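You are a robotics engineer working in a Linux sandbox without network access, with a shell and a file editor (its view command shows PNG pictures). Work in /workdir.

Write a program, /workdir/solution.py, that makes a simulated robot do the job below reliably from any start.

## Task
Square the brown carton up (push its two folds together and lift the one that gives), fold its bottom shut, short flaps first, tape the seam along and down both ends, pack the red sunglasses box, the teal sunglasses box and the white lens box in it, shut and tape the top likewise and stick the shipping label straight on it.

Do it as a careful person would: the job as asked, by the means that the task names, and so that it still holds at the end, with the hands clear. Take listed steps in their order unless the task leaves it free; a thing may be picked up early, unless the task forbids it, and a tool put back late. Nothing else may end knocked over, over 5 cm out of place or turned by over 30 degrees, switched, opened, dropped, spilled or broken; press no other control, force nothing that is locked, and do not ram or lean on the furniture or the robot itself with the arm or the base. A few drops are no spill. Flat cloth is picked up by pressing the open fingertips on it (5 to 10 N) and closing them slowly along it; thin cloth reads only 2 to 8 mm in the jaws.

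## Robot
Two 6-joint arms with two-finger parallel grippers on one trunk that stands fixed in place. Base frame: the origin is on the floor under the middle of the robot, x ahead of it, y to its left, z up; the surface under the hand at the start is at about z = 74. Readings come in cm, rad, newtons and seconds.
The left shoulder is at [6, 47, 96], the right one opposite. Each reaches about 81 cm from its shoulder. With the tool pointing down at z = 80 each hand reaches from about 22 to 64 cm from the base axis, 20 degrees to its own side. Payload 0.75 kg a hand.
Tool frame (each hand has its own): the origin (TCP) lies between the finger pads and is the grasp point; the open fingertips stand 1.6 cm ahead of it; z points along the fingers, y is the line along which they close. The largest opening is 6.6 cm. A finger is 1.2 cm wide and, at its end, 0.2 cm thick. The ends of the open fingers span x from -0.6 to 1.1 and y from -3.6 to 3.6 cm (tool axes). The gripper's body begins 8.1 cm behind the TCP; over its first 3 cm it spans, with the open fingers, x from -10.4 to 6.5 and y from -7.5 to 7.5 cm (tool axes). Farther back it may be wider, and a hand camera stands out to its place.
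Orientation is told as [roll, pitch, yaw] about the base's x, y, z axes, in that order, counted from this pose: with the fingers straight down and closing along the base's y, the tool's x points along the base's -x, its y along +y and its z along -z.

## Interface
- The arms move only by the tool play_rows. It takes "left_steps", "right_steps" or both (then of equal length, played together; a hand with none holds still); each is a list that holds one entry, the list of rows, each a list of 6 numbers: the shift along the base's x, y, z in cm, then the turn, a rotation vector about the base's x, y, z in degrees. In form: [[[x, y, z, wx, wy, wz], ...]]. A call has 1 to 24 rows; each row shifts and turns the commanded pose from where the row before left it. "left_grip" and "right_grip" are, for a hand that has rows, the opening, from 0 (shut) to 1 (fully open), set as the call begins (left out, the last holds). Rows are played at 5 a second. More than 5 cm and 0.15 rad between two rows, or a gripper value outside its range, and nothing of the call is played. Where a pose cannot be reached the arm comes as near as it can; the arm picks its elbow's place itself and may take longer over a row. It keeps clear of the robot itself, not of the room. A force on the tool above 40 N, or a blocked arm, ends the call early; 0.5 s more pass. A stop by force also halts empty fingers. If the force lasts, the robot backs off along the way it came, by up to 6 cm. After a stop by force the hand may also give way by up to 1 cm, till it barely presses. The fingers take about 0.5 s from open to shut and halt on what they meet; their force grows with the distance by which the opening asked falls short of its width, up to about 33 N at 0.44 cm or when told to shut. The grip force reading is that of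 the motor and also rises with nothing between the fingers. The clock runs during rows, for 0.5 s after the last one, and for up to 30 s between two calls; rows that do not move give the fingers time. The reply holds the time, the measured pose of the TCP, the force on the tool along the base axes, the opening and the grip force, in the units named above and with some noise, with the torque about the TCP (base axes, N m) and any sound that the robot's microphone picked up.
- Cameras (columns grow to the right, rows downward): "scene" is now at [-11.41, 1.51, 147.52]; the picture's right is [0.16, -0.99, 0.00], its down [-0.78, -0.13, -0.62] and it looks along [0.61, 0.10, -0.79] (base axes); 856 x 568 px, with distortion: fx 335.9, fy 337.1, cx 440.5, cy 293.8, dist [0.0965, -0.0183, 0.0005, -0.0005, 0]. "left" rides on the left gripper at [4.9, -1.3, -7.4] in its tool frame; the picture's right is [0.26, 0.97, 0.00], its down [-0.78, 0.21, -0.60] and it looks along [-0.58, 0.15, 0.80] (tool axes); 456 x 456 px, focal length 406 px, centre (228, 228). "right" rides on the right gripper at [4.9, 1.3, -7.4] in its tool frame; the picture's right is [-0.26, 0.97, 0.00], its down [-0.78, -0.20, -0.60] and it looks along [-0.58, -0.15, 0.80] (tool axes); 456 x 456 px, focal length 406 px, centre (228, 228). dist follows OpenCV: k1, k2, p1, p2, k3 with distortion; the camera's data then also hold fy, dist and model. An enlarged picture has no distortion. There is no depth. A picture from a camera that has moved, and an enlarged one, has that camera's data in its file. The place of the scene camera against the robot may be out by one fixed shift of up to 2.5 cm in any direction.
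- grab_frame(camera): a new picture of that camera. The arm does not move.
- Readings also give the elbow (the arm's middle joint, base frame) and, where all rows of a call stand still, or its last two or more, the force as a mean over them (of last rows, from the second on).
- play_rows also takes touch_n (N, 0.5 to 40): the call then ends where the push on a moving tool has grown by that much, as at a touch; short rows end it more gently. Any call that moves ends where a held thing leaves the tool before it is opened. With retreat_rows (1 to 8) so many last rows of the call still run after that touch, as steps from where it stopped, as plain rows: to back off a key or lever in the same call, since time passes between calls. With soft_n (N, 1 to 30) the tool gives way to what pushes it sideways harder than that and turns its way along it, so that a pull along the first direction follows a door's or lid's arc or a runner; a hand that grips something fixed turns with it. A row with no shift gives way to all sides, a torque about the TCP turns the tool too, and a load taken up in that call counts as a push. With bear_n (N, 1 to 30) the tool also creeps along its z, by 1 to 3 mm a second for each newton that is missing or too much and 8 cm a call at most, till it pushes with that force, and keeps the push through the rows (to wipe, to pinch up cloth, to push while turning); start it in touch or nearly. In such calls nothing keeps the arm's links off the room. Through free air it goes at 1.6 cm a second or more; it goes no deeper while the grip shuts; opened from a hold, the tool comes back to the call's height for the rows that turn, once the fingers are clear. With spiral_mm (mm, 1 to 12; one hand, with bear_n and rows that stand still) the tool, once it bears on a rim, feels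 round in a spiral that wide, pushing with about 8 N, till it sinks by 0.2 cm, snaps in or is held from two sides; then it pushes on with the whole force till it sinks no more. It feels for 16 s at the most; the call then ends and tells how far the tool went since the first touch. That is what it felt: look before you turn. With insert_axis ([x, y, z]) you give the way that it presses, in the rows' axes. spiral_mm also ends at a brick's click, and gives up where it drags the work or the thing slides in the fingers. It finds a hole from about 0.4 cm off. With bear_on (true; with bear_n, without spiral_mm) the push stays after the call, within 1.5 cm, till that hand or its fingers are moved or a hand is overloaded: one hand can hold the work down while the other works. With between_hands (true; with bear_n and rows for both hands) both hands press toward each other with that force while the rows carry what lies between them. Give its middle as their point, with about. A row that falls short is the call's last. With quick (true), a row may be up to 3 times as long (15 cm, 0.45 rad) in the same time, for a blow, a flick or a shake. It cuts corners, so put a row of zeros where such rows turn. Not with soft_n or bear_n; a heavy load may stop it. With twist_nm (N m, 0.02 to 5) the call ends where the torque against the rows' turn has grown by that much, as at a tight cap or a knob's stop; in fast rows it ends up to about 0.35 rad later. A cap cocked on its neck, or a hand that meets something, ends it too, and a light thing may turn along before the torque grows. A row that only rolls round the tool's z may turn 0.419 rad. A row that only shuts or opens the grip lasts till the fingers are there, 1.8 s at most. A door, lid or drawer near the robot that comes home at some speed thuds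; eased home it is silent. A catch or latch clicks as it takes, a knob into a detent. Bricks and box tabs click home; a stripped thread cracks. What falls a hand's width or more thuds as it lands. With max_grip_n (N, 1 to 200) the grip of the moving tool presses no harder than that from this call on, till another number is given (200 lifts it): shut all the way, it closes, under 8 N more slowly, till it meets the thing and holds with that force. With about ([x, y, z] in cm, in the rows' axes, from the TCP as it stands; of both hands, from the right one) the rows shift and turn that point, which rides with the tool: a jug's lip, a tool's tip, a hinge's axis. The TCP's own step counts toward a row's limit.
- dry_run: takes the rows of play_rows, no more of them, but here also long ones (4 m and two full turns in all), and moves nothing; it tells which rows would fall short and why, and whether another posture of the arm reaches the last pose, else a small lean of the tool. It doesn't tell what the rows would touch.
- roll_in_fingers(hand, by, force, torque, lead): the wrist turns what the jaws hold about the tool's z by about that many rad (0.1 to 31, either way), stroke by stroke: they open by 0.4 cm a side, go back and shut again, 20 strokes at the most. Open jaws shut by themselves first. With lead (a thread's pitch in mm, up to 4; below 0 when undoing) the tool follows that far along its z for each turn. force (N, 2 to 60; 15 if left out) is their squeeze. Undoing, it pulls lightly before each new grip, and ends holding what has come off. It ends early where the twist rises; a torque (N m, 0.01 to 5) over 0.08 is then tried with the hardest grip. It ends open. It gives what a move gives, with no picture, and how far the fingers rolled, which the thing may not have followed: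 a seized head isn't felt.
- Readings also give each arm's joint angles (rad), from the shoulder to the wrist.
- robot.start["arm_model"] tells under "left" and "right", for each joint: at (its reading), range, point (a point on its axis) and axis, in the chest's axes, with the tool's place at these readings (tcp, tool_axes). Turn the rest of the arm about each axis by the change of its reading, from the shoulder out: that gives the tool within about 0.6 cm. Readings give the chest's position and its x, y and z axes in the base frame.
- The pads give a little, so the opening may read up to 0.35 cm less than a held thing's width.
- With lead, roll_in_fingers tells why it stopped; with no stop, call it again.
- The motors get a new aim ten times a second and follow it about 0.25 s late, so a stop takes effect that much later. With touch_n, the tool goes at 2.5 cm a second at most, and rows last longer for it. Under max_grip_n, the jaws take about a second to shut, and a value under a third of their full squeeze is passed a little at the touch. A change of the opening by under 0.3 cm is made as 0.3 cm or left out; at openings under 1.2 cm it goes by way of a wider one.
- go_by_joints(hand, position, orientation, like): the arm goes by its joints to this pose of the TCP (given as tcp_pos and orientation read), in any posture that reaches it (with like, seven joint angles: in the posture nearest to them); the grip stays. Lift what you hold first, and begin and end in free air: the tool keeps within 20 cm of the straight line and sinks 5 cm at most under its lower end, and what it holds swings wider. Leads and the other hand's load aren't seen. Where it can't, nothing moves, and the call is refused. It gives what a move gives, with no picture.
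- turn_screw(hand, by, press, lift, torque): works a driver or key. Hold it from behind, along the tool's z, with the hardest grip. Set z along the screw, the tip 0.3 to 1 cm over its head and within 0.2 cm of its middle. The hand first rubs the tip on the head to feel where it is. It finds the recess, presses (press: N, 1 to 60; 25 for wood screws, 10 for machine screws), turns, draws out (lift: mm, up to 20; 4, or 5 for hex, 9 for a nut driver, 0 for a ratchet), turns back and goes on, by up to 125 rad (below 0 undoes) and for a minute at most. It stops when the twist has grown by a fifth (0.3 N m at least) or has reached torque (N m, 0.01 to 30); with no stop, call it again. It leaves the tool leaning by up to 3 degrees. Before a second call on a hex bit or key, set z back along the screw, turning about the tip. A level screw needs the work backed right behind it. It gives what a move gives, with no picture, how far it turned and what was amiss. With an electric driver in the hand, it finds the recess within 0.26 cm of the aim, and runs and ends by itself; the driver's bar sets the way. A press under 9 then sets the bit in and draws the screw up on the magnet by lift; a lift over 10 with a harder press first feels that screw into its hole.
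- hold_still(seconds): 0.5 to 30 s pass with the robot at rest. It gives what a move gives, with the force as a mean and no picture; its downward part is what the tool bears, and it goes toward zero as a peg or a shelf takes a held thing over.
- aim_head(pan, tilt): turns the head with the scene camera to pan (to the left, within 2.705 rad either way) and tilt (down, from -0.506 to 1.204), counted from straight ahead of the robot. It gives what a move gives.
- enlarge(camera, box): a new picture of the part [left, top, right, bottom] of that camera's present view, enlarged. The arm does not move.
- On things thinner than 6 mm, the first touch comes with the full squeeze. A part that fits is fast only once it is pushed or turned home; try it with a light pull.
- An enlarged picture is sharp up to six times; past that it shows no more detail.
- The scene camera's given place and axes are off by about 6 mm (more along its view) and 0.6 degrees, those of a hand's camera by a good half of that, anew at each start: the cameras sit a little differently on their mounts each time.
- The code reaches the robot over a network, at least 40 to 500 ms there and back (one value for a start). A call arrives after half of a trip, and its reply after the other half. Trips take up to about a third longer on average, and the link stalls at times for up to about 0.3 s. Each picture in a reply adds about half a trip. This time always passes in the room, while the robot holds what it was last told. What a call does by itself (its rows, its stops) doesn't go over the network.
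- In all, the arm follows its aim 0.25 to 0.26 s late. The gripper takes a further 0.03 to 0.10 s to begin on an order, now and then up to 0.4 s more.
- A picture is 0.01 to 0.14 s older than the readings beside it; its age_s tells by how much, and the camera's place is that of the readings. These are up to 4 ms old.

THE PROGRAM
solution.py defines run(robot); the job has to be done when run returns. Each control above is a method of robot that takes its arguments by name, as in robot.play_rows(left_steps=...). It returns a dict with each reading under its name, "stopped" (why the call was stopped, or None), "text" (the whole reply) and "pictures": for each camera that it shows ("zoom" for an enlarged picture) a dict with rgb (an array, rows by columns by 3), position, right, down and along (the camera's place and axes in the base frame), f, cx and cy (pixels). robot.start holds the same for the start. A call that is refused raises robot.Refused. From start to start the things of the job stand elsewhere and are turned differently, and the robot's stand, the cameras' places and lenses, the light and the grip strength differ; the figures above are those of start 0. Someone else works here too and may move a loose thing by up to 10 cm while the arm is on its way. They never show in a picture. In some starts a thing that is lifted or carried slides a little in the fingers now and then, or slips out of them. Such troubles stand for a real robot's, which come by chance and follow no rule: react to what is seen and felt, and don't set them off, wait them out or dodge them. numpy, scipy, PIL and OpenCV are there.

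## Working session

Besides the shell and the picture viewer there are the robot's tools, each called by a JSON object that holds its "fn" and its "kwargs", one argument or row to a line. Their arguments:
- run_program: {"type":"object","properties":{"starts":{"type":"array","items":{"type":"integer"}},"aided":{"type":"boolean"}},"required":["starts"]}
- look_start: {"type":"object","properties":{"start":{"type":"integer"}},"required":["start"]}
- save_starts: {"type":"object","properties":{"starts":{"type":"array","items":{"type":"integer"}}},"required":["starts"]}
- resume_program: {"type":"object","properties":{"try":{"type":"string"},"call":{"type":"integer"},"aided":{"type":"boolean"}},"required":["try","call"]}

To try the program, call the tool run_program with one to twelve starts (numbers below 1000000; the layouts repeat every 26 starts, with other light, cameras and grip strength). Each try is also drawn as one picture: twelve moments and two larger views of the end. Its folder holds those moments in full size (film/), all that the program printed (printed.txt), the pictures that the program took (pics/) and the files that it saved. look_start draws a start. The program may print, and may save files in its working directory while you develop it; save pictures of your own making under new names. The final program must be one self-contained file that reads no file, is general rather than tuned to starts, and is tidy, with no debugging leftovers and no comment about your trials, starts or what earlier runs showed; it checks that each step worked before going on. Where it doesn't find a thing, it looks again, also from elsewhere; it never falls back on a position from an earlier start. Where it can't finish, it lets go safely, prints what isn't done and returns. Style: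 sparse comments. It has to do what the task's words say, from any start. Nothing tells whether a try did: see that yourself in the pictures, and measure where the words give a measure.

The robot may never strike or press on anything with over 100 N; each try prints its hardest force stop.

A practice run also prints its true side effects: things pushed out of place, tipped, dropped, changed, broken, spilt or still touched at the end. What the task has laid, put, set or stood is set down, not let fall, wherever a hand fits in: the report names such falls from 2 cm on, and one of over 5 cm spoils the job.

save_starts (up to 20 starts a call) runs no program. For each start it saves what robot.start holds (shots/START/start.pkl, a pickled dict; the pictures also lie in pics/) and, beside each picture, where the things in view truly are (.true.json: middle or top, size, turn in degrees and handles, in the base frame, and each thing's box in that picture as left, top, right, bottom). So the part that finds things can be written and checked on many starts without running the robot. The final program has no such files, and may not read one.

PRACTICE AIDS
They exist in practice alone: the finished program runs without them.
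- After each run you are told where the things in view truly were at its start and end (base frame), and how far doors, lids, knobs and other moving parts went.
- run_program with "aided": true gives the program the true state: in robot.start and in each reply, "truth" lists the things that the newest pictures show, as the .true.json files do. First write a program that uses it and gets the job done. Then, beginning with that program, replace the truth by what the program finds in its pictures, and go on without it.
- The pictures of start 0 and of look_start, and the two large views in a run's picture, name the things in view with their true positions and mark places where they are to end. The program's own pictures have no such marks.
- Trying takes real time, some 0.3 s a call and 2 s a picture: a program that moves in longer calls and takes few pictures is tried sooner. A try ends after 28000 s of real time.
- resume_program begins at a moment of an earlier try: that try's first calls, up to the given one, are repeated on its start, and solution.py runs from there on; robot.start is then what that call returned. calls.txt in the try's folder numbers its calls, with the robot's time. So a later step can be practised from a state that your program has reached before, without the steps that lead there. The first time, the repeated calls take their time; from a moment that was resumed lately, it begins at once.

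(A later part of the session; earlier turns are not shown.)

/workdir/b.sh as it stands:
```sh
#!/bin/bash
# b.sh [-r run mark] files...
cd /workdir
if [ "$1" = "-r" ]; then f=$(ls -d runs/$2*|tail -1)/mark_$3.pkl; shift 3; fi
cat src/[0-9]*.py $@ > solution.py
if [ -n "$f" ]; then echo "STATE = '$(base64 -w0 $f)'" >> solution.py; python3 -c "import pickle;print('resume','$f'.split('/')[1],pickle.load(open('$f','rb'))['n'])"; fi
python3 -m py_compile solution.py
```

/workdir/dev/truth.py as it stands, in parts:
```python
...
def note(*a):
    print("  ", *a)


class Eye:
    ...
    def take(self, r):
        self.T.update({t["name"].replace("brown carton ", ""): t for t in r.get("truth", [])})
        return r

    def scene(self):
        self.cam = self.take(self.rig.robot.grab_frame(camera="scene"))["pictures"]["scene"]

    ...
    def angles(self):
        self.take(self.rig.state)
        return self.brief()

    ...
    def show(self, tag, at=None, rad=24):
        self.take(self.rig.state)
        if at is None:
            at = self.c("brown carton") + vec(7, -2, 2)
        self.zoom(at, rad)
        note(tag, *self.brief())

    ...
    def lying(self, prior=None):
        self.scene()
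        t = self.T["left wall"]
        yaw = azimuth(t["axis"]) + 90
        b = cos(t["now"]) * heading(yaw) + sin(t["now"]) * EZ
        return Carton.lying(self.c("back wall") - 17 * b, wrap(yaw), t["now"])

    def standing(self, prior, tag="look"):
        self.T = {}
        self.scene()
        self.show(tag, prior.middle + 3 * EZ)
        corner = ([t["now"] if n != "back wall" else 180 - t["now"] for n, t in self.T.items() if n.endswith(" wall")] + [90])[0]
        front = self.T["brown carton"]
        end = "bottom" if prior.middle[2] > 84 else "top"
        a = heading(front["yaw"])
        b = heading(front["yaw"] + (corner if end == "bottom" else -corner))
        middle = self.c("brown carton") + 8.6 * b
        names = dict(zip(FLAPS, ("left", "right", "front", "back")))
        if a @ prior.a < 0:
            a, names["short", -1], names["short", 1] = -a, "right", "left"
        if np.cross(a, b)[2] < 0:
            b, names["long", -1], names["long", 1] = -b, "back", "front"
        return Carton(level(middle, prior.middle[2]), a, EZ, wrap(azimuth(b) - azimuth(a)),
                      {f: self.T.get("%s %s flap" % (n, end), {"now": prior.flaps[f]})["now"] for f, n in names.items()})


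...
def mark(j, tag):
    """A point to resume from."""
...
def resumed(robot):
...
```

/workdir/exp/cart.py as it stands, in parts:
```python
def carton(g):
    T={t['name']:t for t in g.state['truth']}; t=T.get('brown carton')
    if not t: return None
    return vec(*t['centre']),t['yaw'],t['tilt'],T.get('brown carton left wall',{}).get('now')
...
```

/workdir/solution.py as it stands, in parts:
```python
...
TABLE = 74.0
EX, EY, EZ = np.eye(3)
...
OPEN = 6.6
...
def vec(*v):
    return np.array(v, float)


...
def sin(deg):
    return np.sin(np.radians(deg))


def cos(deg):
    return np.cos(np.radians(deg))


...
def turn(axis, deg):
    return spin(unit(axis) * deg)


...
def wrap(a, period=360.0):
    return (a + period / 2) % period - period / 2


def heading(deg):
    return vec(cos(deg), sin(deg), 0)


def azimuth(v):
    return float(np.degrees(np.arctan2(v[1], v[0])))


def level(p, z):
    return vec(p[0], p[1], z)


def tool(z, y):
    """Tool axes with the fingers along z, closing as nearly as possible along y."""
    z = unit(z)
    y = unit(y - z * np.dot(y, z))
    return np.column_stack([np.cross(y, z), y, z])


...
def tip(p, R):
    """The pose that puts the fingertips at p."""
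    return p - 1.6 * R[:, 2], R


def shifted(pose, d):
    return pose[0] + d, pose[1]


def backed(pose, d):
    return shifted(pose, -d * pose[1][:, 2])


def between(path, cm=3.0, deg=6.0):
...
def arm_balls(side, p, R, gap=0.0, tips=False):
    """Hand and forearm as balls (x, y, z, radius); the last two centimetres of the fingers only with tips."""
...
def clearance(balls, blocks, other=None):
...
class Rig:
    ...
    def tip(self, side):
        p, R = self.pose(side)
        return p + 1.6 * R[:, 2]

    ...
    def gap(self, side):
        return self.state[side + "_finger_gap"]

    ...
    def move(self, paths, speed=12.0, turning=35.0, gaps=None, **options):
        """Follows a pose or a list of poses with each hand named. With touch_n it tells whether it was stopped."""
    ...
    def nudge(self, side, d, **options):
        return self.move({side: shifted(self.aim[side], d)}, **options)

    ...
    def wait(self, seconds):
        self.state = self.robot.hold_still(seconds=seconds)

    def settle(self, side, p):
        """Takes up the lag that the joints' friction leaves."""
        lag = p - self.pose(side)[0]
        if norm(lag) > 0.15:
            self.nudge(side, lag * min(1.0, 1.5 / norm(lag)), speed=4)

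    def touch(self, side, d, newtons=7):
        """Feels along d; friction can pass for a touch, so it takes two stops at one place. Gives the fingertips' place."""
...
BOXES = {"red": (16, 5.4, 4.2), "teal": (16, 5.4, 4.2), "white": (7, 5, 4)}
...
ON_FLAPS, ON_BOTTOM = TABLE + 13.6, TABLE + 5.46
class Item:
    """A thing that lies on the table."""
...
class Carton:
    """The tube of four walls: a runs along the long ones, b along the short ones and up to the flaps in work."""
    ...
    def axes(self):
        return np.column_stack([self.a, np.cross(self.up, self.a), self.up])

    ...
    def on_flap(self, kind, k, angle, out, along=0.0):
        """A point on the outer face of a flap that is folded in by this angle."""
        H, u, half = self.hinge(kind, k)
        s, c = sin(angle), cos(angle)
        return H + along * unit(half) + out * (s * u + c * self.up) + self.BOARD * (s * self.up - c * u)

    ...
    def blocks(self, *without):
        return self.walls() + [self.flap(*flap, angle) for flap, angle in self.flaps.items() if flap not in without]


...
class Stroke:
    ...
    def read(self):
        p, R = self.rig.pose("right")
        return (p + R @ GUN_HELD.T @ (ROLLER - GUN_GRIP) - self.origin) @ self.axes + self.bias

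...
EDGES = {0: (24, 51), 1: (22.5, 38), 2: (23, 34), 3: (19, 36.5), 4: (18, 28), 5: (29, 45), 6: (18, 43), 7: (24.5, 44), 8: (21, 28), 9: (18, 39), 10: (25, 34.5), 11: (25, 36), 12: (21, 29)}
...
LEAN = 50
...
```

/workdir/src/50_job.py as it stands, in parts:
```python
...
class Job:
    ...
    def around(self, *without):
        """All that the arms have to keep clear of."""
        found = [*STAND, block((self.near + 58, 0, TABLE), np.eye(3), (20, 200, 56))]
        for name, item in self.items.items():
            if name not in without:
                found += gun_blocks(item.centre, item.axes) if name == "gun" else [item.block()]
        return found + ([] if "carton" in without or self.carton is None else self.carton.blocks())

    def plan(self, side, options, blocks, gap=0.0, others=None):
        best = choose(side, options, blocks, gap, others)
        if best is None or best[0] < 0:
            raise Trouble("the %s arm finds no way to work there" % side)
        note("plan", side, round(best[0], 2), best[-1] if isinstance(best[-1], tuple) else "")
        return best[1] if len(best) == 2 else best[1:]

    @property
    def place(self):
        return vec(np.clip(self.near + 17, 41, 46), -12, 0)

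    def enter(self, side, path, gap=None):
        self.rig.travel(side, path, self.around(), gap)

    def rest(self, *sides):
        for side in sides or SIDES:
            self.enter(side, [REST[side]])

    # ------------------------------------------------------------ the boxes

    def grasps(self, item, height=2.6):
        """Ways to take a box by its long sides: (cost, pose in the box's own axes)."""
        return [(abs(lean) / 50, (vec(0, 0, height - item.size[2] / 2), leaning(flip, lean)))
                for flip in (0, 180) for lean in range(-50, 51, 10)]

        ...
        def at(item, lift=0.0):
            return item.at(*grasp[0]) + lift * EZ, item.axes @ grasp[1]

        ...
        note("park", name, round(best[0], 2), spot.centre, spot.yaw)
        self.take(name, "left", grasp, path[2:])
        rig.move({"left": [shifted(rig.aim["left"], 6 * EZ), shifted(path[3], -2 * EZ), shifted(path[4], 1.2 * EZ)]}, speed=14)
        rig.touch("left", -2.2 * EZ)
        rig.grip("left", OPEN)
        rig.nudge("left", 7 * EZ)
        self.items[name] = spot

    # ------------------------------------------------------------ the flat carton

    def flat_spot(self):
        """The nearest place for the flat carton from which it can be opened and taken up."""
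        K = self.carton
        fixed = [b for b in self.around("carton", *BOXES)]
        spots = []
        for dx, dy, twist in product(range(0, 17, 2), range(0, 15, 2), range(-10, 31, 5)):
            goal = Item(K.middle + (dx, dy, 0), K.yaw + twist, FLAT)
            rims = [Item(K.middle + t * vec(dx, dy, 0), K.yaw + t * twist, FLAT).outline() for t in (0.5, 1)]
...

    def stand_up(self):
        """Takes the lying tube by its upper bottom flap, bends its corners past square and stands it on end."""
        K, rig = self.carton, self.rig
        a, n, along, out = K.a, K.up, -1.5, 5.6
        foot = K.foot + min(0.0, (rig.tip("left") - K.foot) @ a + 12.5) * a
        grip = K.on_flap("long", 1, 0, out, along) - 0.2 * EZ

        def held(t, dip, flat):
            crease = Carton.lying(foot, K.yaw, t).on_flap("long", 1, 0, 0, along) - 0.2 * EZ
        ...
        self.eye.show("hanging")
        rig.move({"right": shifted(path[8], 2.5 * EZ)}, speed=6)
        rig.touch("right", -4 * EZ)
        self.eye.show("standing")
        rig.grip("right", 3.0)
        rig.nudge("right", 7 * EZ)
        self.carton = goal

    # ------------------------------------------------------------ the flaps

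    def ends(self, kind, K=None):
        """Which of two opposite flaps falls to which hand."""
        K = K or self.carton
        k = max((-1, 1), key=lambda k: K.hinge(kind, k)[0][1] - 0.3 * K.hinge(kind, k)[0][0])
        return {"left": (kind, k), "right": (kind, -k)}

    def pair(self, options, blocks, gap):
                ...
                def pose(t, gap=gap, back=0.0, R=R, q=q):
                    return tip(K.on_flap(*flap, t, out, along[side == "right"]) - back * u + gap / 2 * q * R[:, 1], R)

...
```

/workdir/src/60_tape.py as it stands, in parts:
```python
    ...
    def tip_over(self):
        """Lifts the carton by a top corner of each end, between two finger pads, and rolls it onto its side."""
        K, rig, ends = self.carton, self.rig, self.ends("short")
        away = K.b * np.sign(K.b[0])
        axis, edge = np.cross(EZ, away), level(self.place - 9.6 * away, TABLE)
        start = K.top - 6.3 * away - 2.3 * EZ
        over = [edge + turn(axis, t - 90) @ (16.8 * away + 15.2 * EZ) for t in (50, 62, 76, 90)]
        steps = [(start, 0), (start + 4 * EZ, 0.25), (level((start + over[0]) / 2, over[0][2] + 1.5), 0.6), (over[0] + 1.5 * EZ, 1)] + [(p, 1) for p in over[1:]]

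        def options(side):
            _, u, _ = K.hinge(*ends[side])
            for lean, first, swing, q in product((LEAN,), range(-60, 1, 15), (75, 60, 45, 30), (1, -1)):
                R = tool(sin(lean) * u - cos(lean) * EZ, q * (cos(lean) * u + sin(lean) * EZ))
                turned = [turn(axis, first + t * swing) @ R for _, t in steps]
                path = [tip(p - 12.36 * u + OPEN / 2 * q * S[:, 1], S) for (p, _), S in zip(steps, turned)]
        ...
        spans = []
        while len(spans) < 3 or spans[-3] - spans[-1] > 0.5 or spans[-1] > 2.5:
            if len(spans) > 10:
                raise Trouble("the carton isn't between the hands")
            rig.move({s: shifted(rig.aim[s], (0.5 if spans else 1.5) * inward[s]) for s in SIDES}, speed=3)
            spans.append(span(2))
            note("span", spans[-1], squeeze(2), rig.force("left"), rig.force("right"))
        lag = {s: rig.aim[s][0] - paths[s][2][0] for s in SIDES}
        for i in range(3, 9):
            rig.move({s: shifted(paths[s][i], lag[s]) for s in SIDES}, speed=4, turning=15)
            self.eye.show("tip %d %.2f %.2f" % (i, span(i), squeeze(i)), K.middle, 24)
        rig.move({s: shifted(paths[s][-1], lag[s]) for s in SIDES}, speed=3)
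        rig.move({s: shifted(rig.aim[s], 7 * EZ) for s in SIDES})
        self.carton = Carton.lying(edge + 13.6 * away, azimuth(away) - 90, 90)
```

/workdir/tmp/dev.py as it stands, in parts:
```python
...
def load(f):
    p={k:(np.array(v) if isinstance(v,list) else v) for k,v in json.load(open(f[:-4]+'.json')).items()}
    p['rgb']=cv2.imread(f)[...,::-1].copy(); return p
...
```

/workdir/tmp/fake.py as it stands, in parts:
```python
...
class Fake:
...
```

View /workdir/tmp/m.png

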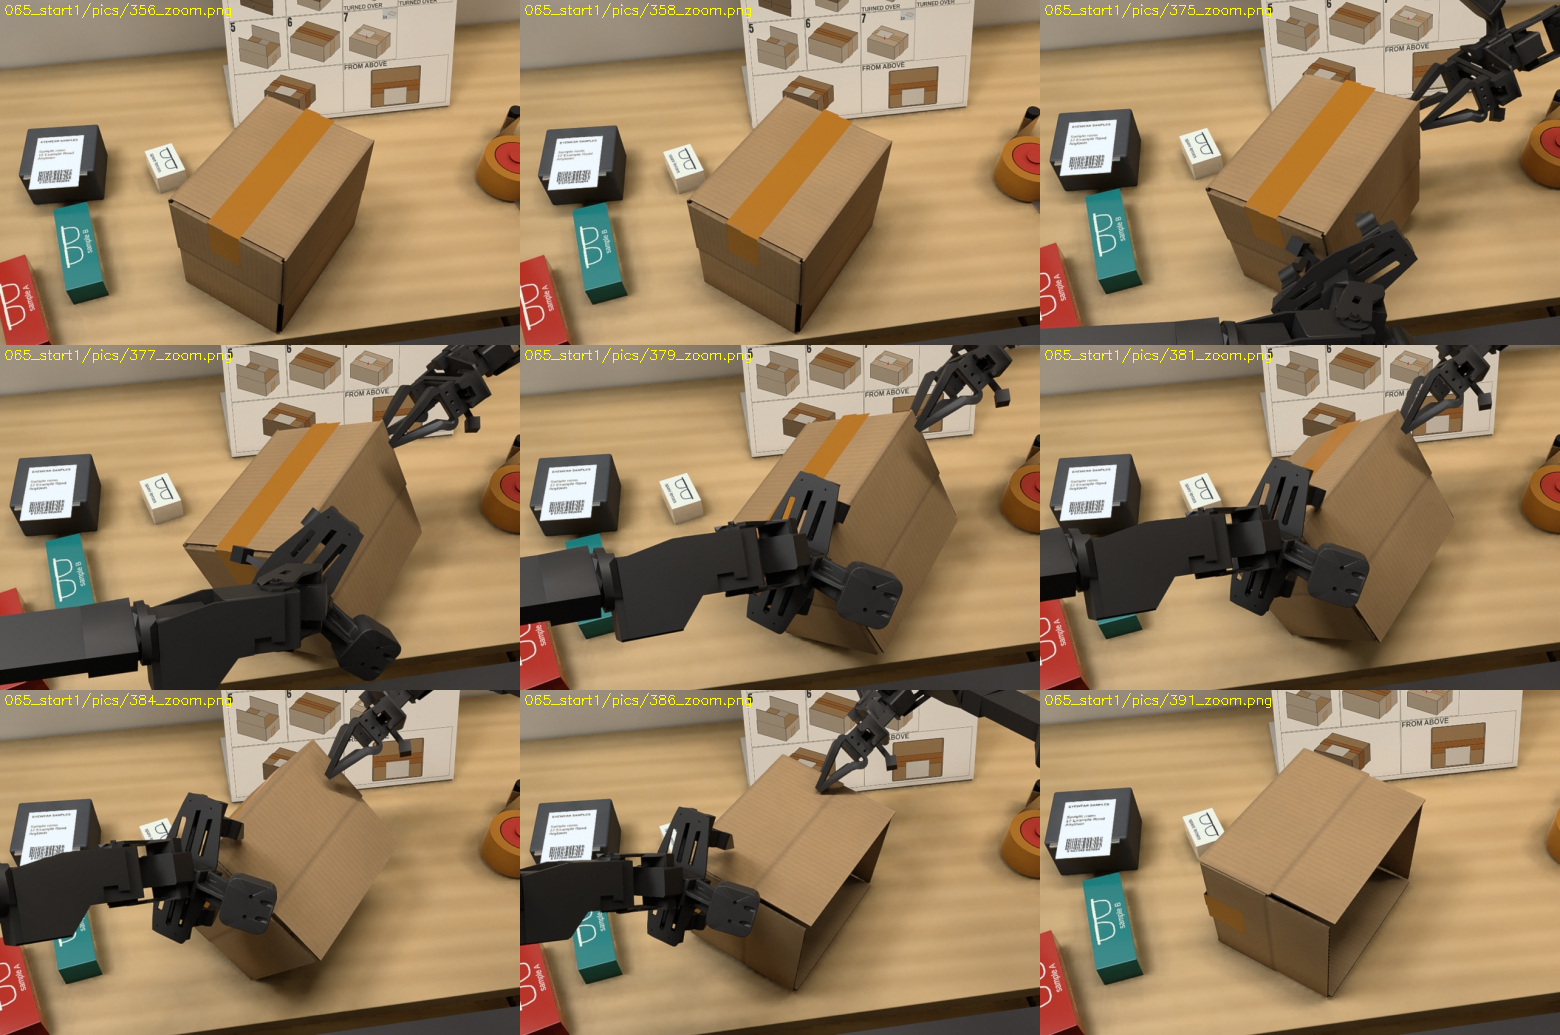

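```bash
cd /workdir; for r in 040 041 042 044; do echo == $r; cut -c1-200 runs/${r}_*/printed.txt | head -30; done; cat tmp/fake.py; cat tmp/off4.py
```

```text
== 040
   plan left 2.0 
   push 0.01 2.12
   push 0.43 2.21
   lift 0.83 ({'leftwall': 30}, [43.2, -10.1, 74.3], -83.0, 0)
   open ({'leftwall': 79}, [43.3, -10.2, 74.4], -83.0, 1)
   lying {'leftwall': 24} [42.7, -10.5, 74.2] -82.0 0
MARK lying 51
   plan right 1.35 (28, 45, 1)
   before pinch {'leftwall': 22} [42.9, -9.9, 74.2] -78.0 0
   pinch 0.27 ({'backB': -7, 'leftwall': 2}, [42.4, -8.7, 78.2], -78.0, 18)
   hanging {'leftwall': 33} [40.2, 1.9, 95.0] -87.0 89
   standing {'backB': 3, 'backT': 2, 'leftwall': 33} [41.1, 1.7, 90.4] -87.0 89
   plan left 2.0 
   sheared {'backB': 11, 'backT': -5, 'leftB': -4, 'leftwall': 124} [37.6, -22.3, 88.9] -87.0 94
   look {'backB': 11, 'backT': -5, 'leftB': -4, 'leftwall': 124} [32.8, -11.7, 87.6] -85.0 90
MARK standing 71
== 041
   plan right 0.64 (52, 30, -1)
   before pinch {'leftwall': 23} [42.8, -10.5, 74.2] -82.0 0
   pinch 0.27 ({'backB': -16, 'leftwall': 32}, [42.3, 1.9, 91.0], -87.0, 73)
   hanging {'backB': -16, 'leftwall': 32} [42.3, 1.9, 91.0] -88.0 73
   standing {'backB': -4, 'leftwall': 19} [44.7, 3.1, 87.7] -89.0 87
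   plan left 2.0 
   sheared {'backB': 13, 'backT': -3, 'frontB': -8, 'frontT': 16, 'leftB': 34, 'leftT': -2, 'leftwall': 74} [38.4, -18.9, 88.1] -50.0 88
   look {'frontB': -5, 'leftB': 17, 'leftwall': 67} [34.8, -7.3, 87.6] -87.0 90
MARK standing 79
   plan right 2.0 
   carried {'frontB': -7, 'frontT': 5, 'leftB': 16, 'leftwall': 58} [32.3, -16.5, 89.3] -38.0 95
   look {'frontB': -6, 'frontT': 5, 'leftB': 14, 'leftwall': 58} [32.8, -16.2, 87.6] -38.0 90
MARK placed 92
[ 40.9 -13.3  87.6] -38.0 57.69999999999999
   fold [(np.float64(1.2), (30, -10, 1)), (np.float64(1.81), (30, 20, 1))]
   fold 0.3 {'frontB': -8, 'frontT': 5, 'leftB': 14, 'leftwall': 48, 'rightB': 4} [32.6, -18.0, 87.6] -21.0 90
   fold 0.6 {'frontB': -8, 'frontT': 4, 'leftB': 11, 'leftwall': 38, 'rightB': 3} [32.7, -19.2, 87.6] -4.0 90
   fold 0.8 {'frontB': -5, 'frontT': 4, 'leftB': 8, 'leftwall': 33} [32.9, -19.2, 87.6] 1.0 90
   fold 1.0 {'frontB': -2, 'frontT': 4, 'leftB': 4, 'leftwall': 30} [32.8, -18.9, 87.6] 3.0 90
   held {'frontT': 4, 'leftB': 3, 'leftwall': 30} [32.8, -18.9, 87.6] 3.0 90
MARK short 107
   look {'leftB': 4, 'leftwall': 35} [29.5, -18.5, 87.6] -20.0 90
MARK shorts 110
   fold [(-3.48, (10, 50, 1)), (np.float64(1.35), (10, 30, -1))]
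Traceback (most recent call last):
  File "solution.py", line 955, in run
== 042
   plan left 2.0 
   push 0.02 2.02
   push 0.37 2.38
   lift 1.03 ({'leftwall': 30}, [43.0, -10.4, 74.3], -83.0, 0)
   open ({'leftwall': 80}, [43.1, -10.5, 74.4], -82.0, 1)
MARK lying 48
   plan right 0.98 (52, 8, 0, -1, array([ 38. , -17. ,  87.6]), -80.0)
   before pinch {'leftwall': 24} [42.7, -10.7, 74.3] -82.0 1
   pinch 0.65 ({'backB': -40, 'leftwall': 15}, [43.6, -10.3, 74.6], -81.0, 2)
   raised {'backB': -8, 'leftB': 3, 'leftwall': 80} [44.2, -10.4, 75.3] -79.0 5
   pressed {'backB': -6, 'leftwall': 85} [44.9, -10.4, 74.2] -79.0 0
   sheared {'backB': -9, 'leftwall': 48} [41.8, 11.0, 74.2] -79.0 0
   hanging {'backB': -17, 'leftwall': 51} [29.0, -7.1, 92.0] -79.0 74
   standing {'backB': -9, 'leftwall': 39} [33.8, -4.9, 87.6] -79.0 83
Traceback (most recent call last):
  File "solution.py", line 947, in run
    j.stand_up()
    ~~~~~~~~~~^^
  File "solution.py", line 721, in stand_up
    rig.nudge("right", 7 * EZ)
    ~~~~~~~~~^^^^^^^^^^^^^^^^^
  File "solution.py", line 277, in nudge
    return self.move({side: shifted(self.aim[side], d)}, **options)
           ~~~~~~~~~^^^^^^^^^^^^^^^^^^^^^^^^^^^^^^^^^^^^^^^^^^^^^^^
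  File "solution.py", line 269, in move
    raise Trouble(self.state["stopped"] or "a pose is out of reach")
== 044
   look {} [32.8, -11.7, 87.6] -85.0 90
[ 41.4  -11.97  87.6 ] -85.0 83.19999999999999 [ 41. -12.   0.]
   pair 1.46 [(16, 10, 1), (0, 10, 1)]
   pinched {'leftB': -12, 'leftwall': 85, 'rightB': -2} [32.7, -12.3, 88.0] -84.0 90
   over {'leftB': -11, 'leftwall': 133} [35.8, -18.5, 93.0] -83.0 90
   carried {'leftB': -12, 'leftwall': 93, 'rightB': -2} [35.7, -18.6, 93.4] -40.0 90
   down {'leftB': -13, 'leftwall': 92, 'rightB': -2} [36.1, -18.9, 87.9] -40.0 90
   look {'leftwall': 91} [35.7, -18.4, 87.6] -39.0 90
MARK placed 92
[ 40.96 -11.6   87.6 ] -39.0 91.30000000000001
   pair 0.81 [(30, 0, -1), (20, 10, -1)]
   fold 0.3 {'frontT': 2, 'leftB': 22, 'leftwall': 92, 'rightB': 14} [35.6, -18.6, 87.6] -39.0 90
   fold 0.7 {'frontT': 2, 'leftB': 46, 'leftwall': 93, 'rightB': 50} [35.6, -18.6, 87.6] -39.0 90
   fold 1.0 {'frontT': 2, 'leftB': 66, 'leftwall': 92, 'rightB': 79} [35.5, -18.5, 87.6] -39.0 90
   look {'leftB': 38, 'leftwall': 92, 'rightB': 45} [35.4, -18.4, 87.6] -39.0 90
MARK half 107
   pair 1.94 [(24, 0, 135, 0), (17, 10, 315, 2)]
   tucked {'backT': 2, 'leftB': 129, 'leftwall': 92, 'rightB': 122} [35.4, -18.2, 87.6] -39.0 90
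   held {'backT': 2, 'leftB': 128, 'leftwall': 89, 'rightB': 132} [34.7, -17.7, 87.6] -40.0 90
   look {'leftB': 77, 'leftwall': 89, 'rightB': 80} [34.8, -17.8, 87.6] -40.0 90
MARK shorts 122
   pair 1.44 [(20, 30, -1), (20, -20, 1)]
   fold 0.3 {'leftB': 77, 'leftwall': 88, 'rightB': 80} [37.2, -16.2, 87.6] -35.0 90
   fold 0.7 {'leftB': 77, 'leftwall': 88, 'rightB': 80} [38.8, -14.5, 87.6] -32.0 90
   fold 1.0 {'backT': 2, 'leftB': 86, 'leftwall': 88, 'rightB': 80} [39.5, -13.8, 87.6] -31.0 90
MARK longs 133
"""offline robot: perfect tracking, truth frozen; for checking plans"""
import numpy as np, pickle, json, glob
from scipy.spatial.transform import Rotation
class Fake:
    class Refused(Exception): pass
    def __init__(s, S, k):
        s.S=S; s.start=pickle.load(open(f'/workdir/shots/{k}/start.pkl','rb')); s.st=dict(s.start); s.n=0
        T={}
        for f in glob.glob(f'/workdir/shots/{k}/pics/*.true.json'):
            d=json.load(open(f)); d=d if isinstance(d,list) else d.get('things',d)
            for t in d: T[t['name']]=t
        s.st['truth']=s.start['truth']=list(T.values()); s.st['text']=''; s.st['stopped']=None
        s.st['pictures']=dict(s.start['pictures'],zoom=None)
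    def pose(s,side): return np.array(s.st[side+'_tcp_pos']), Rotation.from_euler('xyz',s.st[side+'_orientation']).as_matrix()@s.S.DOWN
    def q(s,side):
        q=np.degrees(np.delete(s.st[side+'_joint angles'],2)); return q*[-1,1,1,-1,1,-1] if side=='left' else q
    def put(s,side,p,R,like):
        S=s.S; both,spare=S.postures(side,p,R); q=min((like+S.wrap(c-like) for c in both),key=lambda c:np.abs(c-like)[3:].sum())
        if spare<0 or (q<S.LIMITS[:,0]-1).any() or (q>S.LIMITS[:,1]+1).any(): print('      !! limit',side,p.round(1),q.round(),round(spare,1))
        s.st[side+'_tcp_pos']=p; s.st[side+'_orientation']=Rotation.from_matrix(R@S.DOWN).as_euler('xyz')
        s.st[side+'_joint angles']=np.radians(np.insert(q*[-1,1,1,-1,1,-1] if side=='left' else q,2,0))
    def play_rows(s,**kw):
        s.st=dict(s.st,stopped=None); s.n+=1
        for side in('left','right'):
            if side+'_grip' in kw: s.st[side+'_finger_gap']=6.6*kw[side+'_grip']
            for r in kw.get(side+'_steps',[[]])[0]:
                assert np.linalg.norm(r[:3])<=5 and np.linalg.norm(r[3:])<=8.59,r
                p,R=s.pose(side); p=p+r[:3]; R=s.S.spin(r[3:])@R
                if 'touch_n' in kw and (p+1.6*R[:,2])[2]<74: s.st['stopped']='touch'; break
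                s.put(side,p,R,s.q(side))
        return s.st
    def go_by_joints(s,hand,position,orientation,like):
        s.st=dict(s.st,stopped=None); q=np.degrees(np.delete(like,2)); q=q*[-1,1,1,-1,1,-1] if hand=='left' else q
        print('      hop',hand,s.q(hand).round(),q.round())
        s.put(hand,np.array(position),Rotation.from_euler('xyz',orientation).as_matrix()@s.S.DOWN,q); return s.st
    def grab_frame(s,**k): return s.st
    enlarge=hold_still=aim_head=grab_frame
import sys,time; sys.path[:0]=['/workdir','/workdir/tmp']
import solution as S
from solution import *
from fake import Fake
class Done(Exception): pass
for near,yaw,dx in ((18,-40,0),(22,-40,0),(25,-30,2),(29,-40,0),(29,-46,2)):
    j=Job(Fake(S,1)); j.near,j.edge=near,40; j.items={}
    j.carton=Carton(level(j.place+(dx,0,0),ON_FLAPS),heading(yaw),flaps=dict.fromkeys(FLAPS,90.))
    def stop(*a): raise Done
    j.enter=stop
    t=time.time()
    try: j.tip_over()
    except (Done,Trouble) as e: print(near,yaw,repr(e),round(time.time()-t,1))
```

```bash
cd /workdir && python3 - <<'EOF'
s=open('src/50_job.py').read()
i=s.index('    def stand_up(self):'); k=s.index('    # ------------------------------------------------------------ the flaps')
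s=s[:i]+'''    def stand_up(self, goals):
        """Takes the lying carton by its upper flap and stands it on end at one of the goals. A thin tube is first raised against the left fingers."""
        K, rig = self.carton, self.rig
        a, n, out, thin = K.a, K.up, 5.6, K.corner < 65
        foot = K.foot + thin * min(0.0, (rig.tip("left") - K.foot) @ a + 12.5) * a
        high = TABLE + (30.5 if thin else 26.5)
        options = []
        for goal, dip, aside, k, along in product(goals, range(12, 70, 8), range(-15, 46, 15), (1, -1), (-5,) if thin else (0, 3)):
            flat = tool(turn(EZ, aside) @ -n, k * EZ)

            def held(t, dip, rise=0.0):
                crease = Carton.lying(foot, K.yaw, t).on_flap("long", 1, 0, 0, along) + (rise - 0.2) * EZ
                return crease + out * (cos(dip) * n + sin(dip) * EZ), turn(a, -dip) @ flat

            grip, R = K.on_flap("long", 1, 0, out, along) - 0.2 * EZ, turn(a, -dip) @ flat
            stood = goal.on_flap("long", 1, 0, out, along), goal.axes @ K.axes.T @ flat
            raising = [held(36, (dip + 16) / 2), held(50, 16), held(65, 12, 0.5), held(84, 12, 1)] if thin else [held(K.corner, dip)]
            swung = level(raising[-1][0] + 0.3 * (stood[0] - raising[-1][0]), high), turn(a, -50) @ flat
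            path = [(grip + 5 * n + 7 * EZ, R), (grip + 5 * n + 0.5 * EZ, R), (grip, R), held(K.corner, dip), *raising,
                    shifted(raising[-1], 5 * EZ), swung, (level(stood[0], high), stood[1]), shifted(stood, 2.5 * EZ), stood]
            options.append((dip / 50 + abs(aside) / 120 + along / 10 + goals.index(goal) / 20, path, goal, (dip, aside, k, along, goal.middle, goal.yaw)))
        path, goal, _ = self.plan("right", options, self.around("carton"), 5.5)
        self.enter("right", path, 5.5)
        rig.move({"right": path[1:3]}, speed=7)
        self.eye.show("before pinch")
        rig.move({"right": path[3]}, speed=4, gaps={"right": 0}, max_grip_n=200)
        rig.grip("right", 0)
        note("pinch", rig.gap("right"), self.eye.angles())
        if thin:
            rig.move({"right": path[4:-5]}, speed=6)
            rig.wait(10)
            self.eye.show("raised")
            rig.move({"left": [shifted(rig.aim["left"], 1.5 * EZ - a), shifted(rig.aim["left"], 10 * EZ - 8 * a)], "right": path[-5]})
            self.rest("left")
        rig.move({"right": path[-5:-2]}, speed=10, turning=25)
        self.eye.show("hanging")
        rig.move({"right": path[-2]}, speed=6)
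        rig.touch("right", -4.5 * EZ)
        self.eye.show("standing")
        rig.grip("right", 3.0)
        rig.move({"right": backed(rig.aim["right"], 7)})
        self.carton = goal

'''+s[k:]
s=s.replace('''    def enter(self, side''','''    @property
    def packing_place(self):
        x = max(33, self.near + 11)
        return Carton(vec(x, 47 - np.sqrt(55.5 ** 2 - (x - 6) ** 2), ON_BOTTOM), heading(-60))

    def enter(self, side''')
s=s.replace('''    # ------------------------------------------------------------ the flat carton
''','''    def pack(self, name, lane):
        """Lays a long box beside a long wall (lane 1 or -1) at the left end, or the short one (lane 0) at the right end.

        The hand only fits the middle of the carton, so the long boxes go in tilted."""
        K, rig, item = self.carton, self.rig, self.items[name]
        a = K.a * (1 if K.a[1] < 0 else -1)
        way, side = (-a, lane * np.cross(EZ, a)) if lane else (a, np.cross(EZ, a))
        tilt, half = 21 * abs(lane), item.size / 2
        floor = level(K.middle, TABLE + 2 * K.BOARD + half[2] * cos(tilt) + half[1] * sin(tilt)) + 10.9 * sin(tilt) * side
        far, low = K.LONG - half[0], 1.5 if lane else 5.5
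        stations = [(far - 2, 20.5), (far - 2, low), (far + 0.5, low), (far + 0.3, 0)]
        options = []
        for (cost, grasp), flip in product(self.grasps(item, 3.1), (0, 180)):
            A = turn(np.cross(side, EZ), tilt) @ turn(EZ, azimuth(a) + flip)
            inside = [(floor + d * way + z * EZ + A @ grasp[0], A @ grasp[1]) for d, z in stations]
            room = min(clearance(arm_balls("left", *pose, OPEN), K.blocks()) for pose in between(inside))
            taken = item.at(*grasp[0]), item.axes @ grasp[1]
            options += [(cost / 2 - 2 * min(room, 0.3), [shifted(taken, 7 * EZ), taken, shifted(taken, 7 * EZ), *inside], grasp, (round(room, 1), grasp[1][:, 2].round(2), flip))]
        path, grasp, _ = self.plan("left", [o for o in options if o[3][0] > -0.8], self.around(name, "carton"), OPEN)
        self.take(name, "left", grasp, path[2:])
        del self.items[name]
        rig.nudge("left", 8 * EZ, speed=10)
        ends = [(x, 0, 0) for x in np.linspace(2.4 - half[0], half[0] - 2.4, 5)]
        rig.load["left"] = np.c_[(ends - grasp[0]) @ grasp[1], np.full(5, 3.0)]
        self.enter("left", path[3:])
        rig.settle("left", path[3][0])
        lag = level(rig.aim["left"][0] - path[3][0], 0)
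        self.eye.show("over carton")
        rig.move({"left": [shifted(pose, lag) for pose in path[4:6]]}, speed=5)
        self.eye.show("inside")
        rig.move({"left": shifted(path[6], lag + 1.5 * EZ)}, speed=3)
        rig.touch("left", -3 * EZ)
        note("set down", rig.pose("left")[0] - path[6][0])
        rig.grip("left", OPEN)
        rig.load["left"] = np.zeros((0, 4))
        rig.move({"left": [shifted(path[6], lag + 3 * EZ), shifted(path[4], lag + 3 * EZ), shifted(path[3], lag)]}, speed=8)

    # ------------------------------------------------------------ the flat carton
''')
open('src/50_job.py','w').write(s)

s=open('src/60_tape.py').read()
s=s.replace("for t in (50, 62, 76, 90)]","for t in (32, 45, 60, 76, 90)]").replace("(LEAN,)","(50,)").replace("range(3, 9)","range(3, 10)")
open('src/60_tape.py','w').write(s)

s=open('dev/truth.py').read()
s=s.replace('''    def standing(self, prior''','''    def tipped(self, prior):
        self.T = {}
        self.scene()
        t = self.T["brown carton"]
        yaw = prior.yaw + wrap(t["yaw"] - prior.yaw, 180)
        return Carton.lying(level(t["centre"], TABLE), yaw, 90)

    def standing(self, prior''')
open('dev/truth.py','w').write(s)
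EOF
cat > dev/t9.py <<'EOF'


def run(robot):
    j = resumed(robot); g = j.rig
    j.carton = j.eye.tipped(j.carton)
    j.stand_up([j.packing_place]); j.rest(); j.carton = j.eye.standing(j.carton); mark(j, "upright")
    for name, lane in (("red", 1), ("teal", -1), ("white", 0)):
        print(j.carton.middle, j.carton.yaw, j.carton.flaps)
        j.pack(name, lane); j.rest(); j.carton = j.eye.standing(j.carton); mark(j, name)
EOF
./b.sh -r 065 tipped dev/truth.py dev/t9.py
cat > tmp/off5.py <<'EOF'
import sys,time; sys.path[:0]=['/workdir','/workdir/tmp']
import solution as S
from solution import *
from fake import Fake
class Done(Exception): pass
for near in (18,22.5,29):
    j=Job(Fake(S,1)); j.near,j.edge=near,40; j.items={"red":Item((34.4,28),16,BOXES["red"]),"teal":Item((43.6,19.9),9,BOXES["teal"]),"white":Item((59.5,5.6),16,BOXES["white"])}
    j.carton=Carton.lying(j.place+4*heading(50),-40,90)
    def stop(*a): raise Done
    j.enter=stop
    P=j.packing_place; print(P.middle)
    for f in (lambda:j.stand_up([P]),lambda:j.pack("red",1),lambda:j.pack("teal",-1),lambda:j.pack("white",0)):
        t=time.time()
        try: f()
        except (Done,Trouble) as e: print(near,repr(e),round(time.time()-t,1))
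        j.carton=P
EOF
python3 tmp/off5.py
```

```text
resume 065_start1 326
[33.   -1.49 79.46]
   plan right 1.46 (12, 45, 1, 3, array([33.  , -1.49, 79.46]), -59.99999999999999)
18 Done() 0.2
   plan left 1.93 (np.float64(0.4), array([ 0.,  0., -1.]), 0)
18 Done() 0.3
   plan left 2.0 (np.float64(0.4), array([ 0.,  0., -1.]), 0)
18 Done() 0.3
18 Trouble('the left arm finds no way to work there') 0.4
[33.5  -1.21 79.46]
   plan right 0.93 (12, 45, 1, 3, array([33.5 , -1.21, 79.46]), -59.99999999999999)
22.5 Done() 0.3
   plan left 1.93 (np.float64(0.4), array([ 0.,  0., -1.]), 0)
22.5 Done() 0.4
   plan left 2.0 (np.float64(0.4), array([ 0.,  0., -1.]), 0)
22.5 Done() 0.4
22.5 Trouble('the left arm finds no way to work there') 0.4
[40.    3.13 79.46]
29 Trouble('the right arm finds no way to work there') 0.3
   plan left 1.93 (np.float64(0.4), array([ 0.,  0., -1.]), 0)
29 Done() 0.4
   plan left 1.84 (np.float64(0.4), array([ 0.,  0., -1.]), 180)
29 Done() 0.4
29 Trouble('the left arm finds no way to work there') 0.4
```

```bash
cd /workdir && cat > tmp/lay.py <<'EOF'
import sys; sys.path[:0]=['/workdir','/workdir/tmp']
import solution as S
from solution import *
from fake import Fake
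for k in range(13):
    T={t['name']:t for t in Fake(S,k).start['truth']}
    s="%2d near %4.1f edge %4.1f"%(k,*EDGES[k])
    for n in ("red sunglasses box","teal sunglasses box","white lens box","shipping label","label feeder"):
        if n in T:
            c=T[n]['centre']; s+=" | %s (%4.1f,%5.1f) %4.0f d%2.0f"%(n[:5],c[0],c[1],wrap(T[n]['yaw'],180 if 'box' in n else 360),np.hypot(c[0]-6,c[1]-47))
        else: s+=" | %s ?"%n[:5]
    print(s)
print(T.get('shipping label'),T.get('label feeder'))
EOF
python3 tmp/lay.py
```

```text
 0 near 24.0 edge 51.0 | red s (32.8, 24.5)   73 d35 | teal  (43.3, 33.3)  -87 d40 | white (50.0, 18.2)  -20 d53 | shipp (62.6, 30.6)  -75 d59 | label (65.1, 31.3)  -75 d61
 1 near 22.5 edge 38.0 | red s (41.1,  8.3)   13 d52 | teal  (43.6, 19.9)    9 d46 | white (59.5,  5.6)   16 d68 | shipp (58.3, 22.5)  -93 d58 | label (60.9, 22.4)  -93 d60
 2 near 23.0 edge 34.0 | red s (45.2, 10.1)   15 d54 | teal  (38.7, 22.8)  -33 d41 | white (49.7, -1.1)  -11 d65 | shipp (64.7, 10.0)  -74 d69 | label ?
 3 near 19.0 edge 36.5 | red s (41.6,  1.4)  -11 d58 | teal  (32.8, 22.2)   84 d37 | white (60.5, -5.2)   81 d75 | shipp (50.1, 18.3) -101 d53 | label (52.7, 17.8) -101 d55
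 4 near 18.0 edge 28.0 | red s (37.1,  0.4)  -27 d56 | teal  (41.9, 16.7)  -28 d47 | white (53.2, -1.4)  -85 d68 | shipp (57.3, 12.8)  -73 d62 | label (59.8, 13.5)  -73 d63
 5 near 29.0 edge 45.0 | red s (38.6, 12.4)   24 d48 | teal  (40.8, 28.2)   39 d40 | white (66.0, 11.1)   39 d70 | shipp (65.9, 24.0)  -90 d64 | label (68.5, 24.0)  -90 d67
 6 near 18.0 edge 43.0 | red s (35.3, 15.3)  -17 d43 | teal  (34.1, 31.2)   -9 d32 | white (56.8,  9.3)  -55 d63 | shipp (56.7, 26.7) -102 d55 | label (59.2, 26.2) -102 d57
 7 near 24.5 edge 44.0 | red s (37.7, 12.0)  -19 d47 | teal  (42.5, 31.5)    4 d40 | white (57.3,  9.9)   36 d63 | shipp (60.6, 25.6)  -78 d59 | label (63.1, 26.2)  -78 d61
 8 near 21.0 edge 28.0 | red s (54.0, 15.4)  -87 d57 | teal  (35.2,  6.8)  -70 d50 | white (50.8,  1.2)    3 d64 | shipp (63.0, 13.2)  -93 d66 | label ?
 9 near 18.0 edge 39.0 | red s (34.0, 13.1)  -18 d44 | teal  (34.0, 27.5)   42 d34 | white (53.1,  3.5)   58 d64 | shipp (59.8, 19.1)  -89 d61 | label (62.4, 19.2)  -89 d63
10 near 25.0 edge 34.5 | red s (39.6, 10.4)   24 d50 | teal  (40.3, 24.4)   -4 d41 | white (60.5,  2.2)   22 d71 | shipp (62.9, 14.1)  -83 d66 | label (65.5, 14.4)  -83 d68
11 near 25.0 edge 36.0 | red s (36.3,  0.8)    5 d55 | teal  (33.9, 21.5)   29 d38 | white (53.4,  3.0)   -3 d65 | shipp (60.9, 14.0)  -90 d64 | label ?
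12 near 21.0 edge 29.0 | red s (52.6, -5.2)   14 d70 | teal  (33.4,  7.8)  -60 d48 | white (45.9, 10.3)   35 d54 | shipp (62.6, 12.6)  -87 d66 | label ?
{'name': 'shipping label', 'centre': [62.6, 12.6, 81.5], 'size': [7.6, 11.4, 0.0], 'yaw': -87.0, 'tilt': 0, 'foot_top_z': [81.4, 81.6], 'box': [153, 298, 230, 367]} None
```

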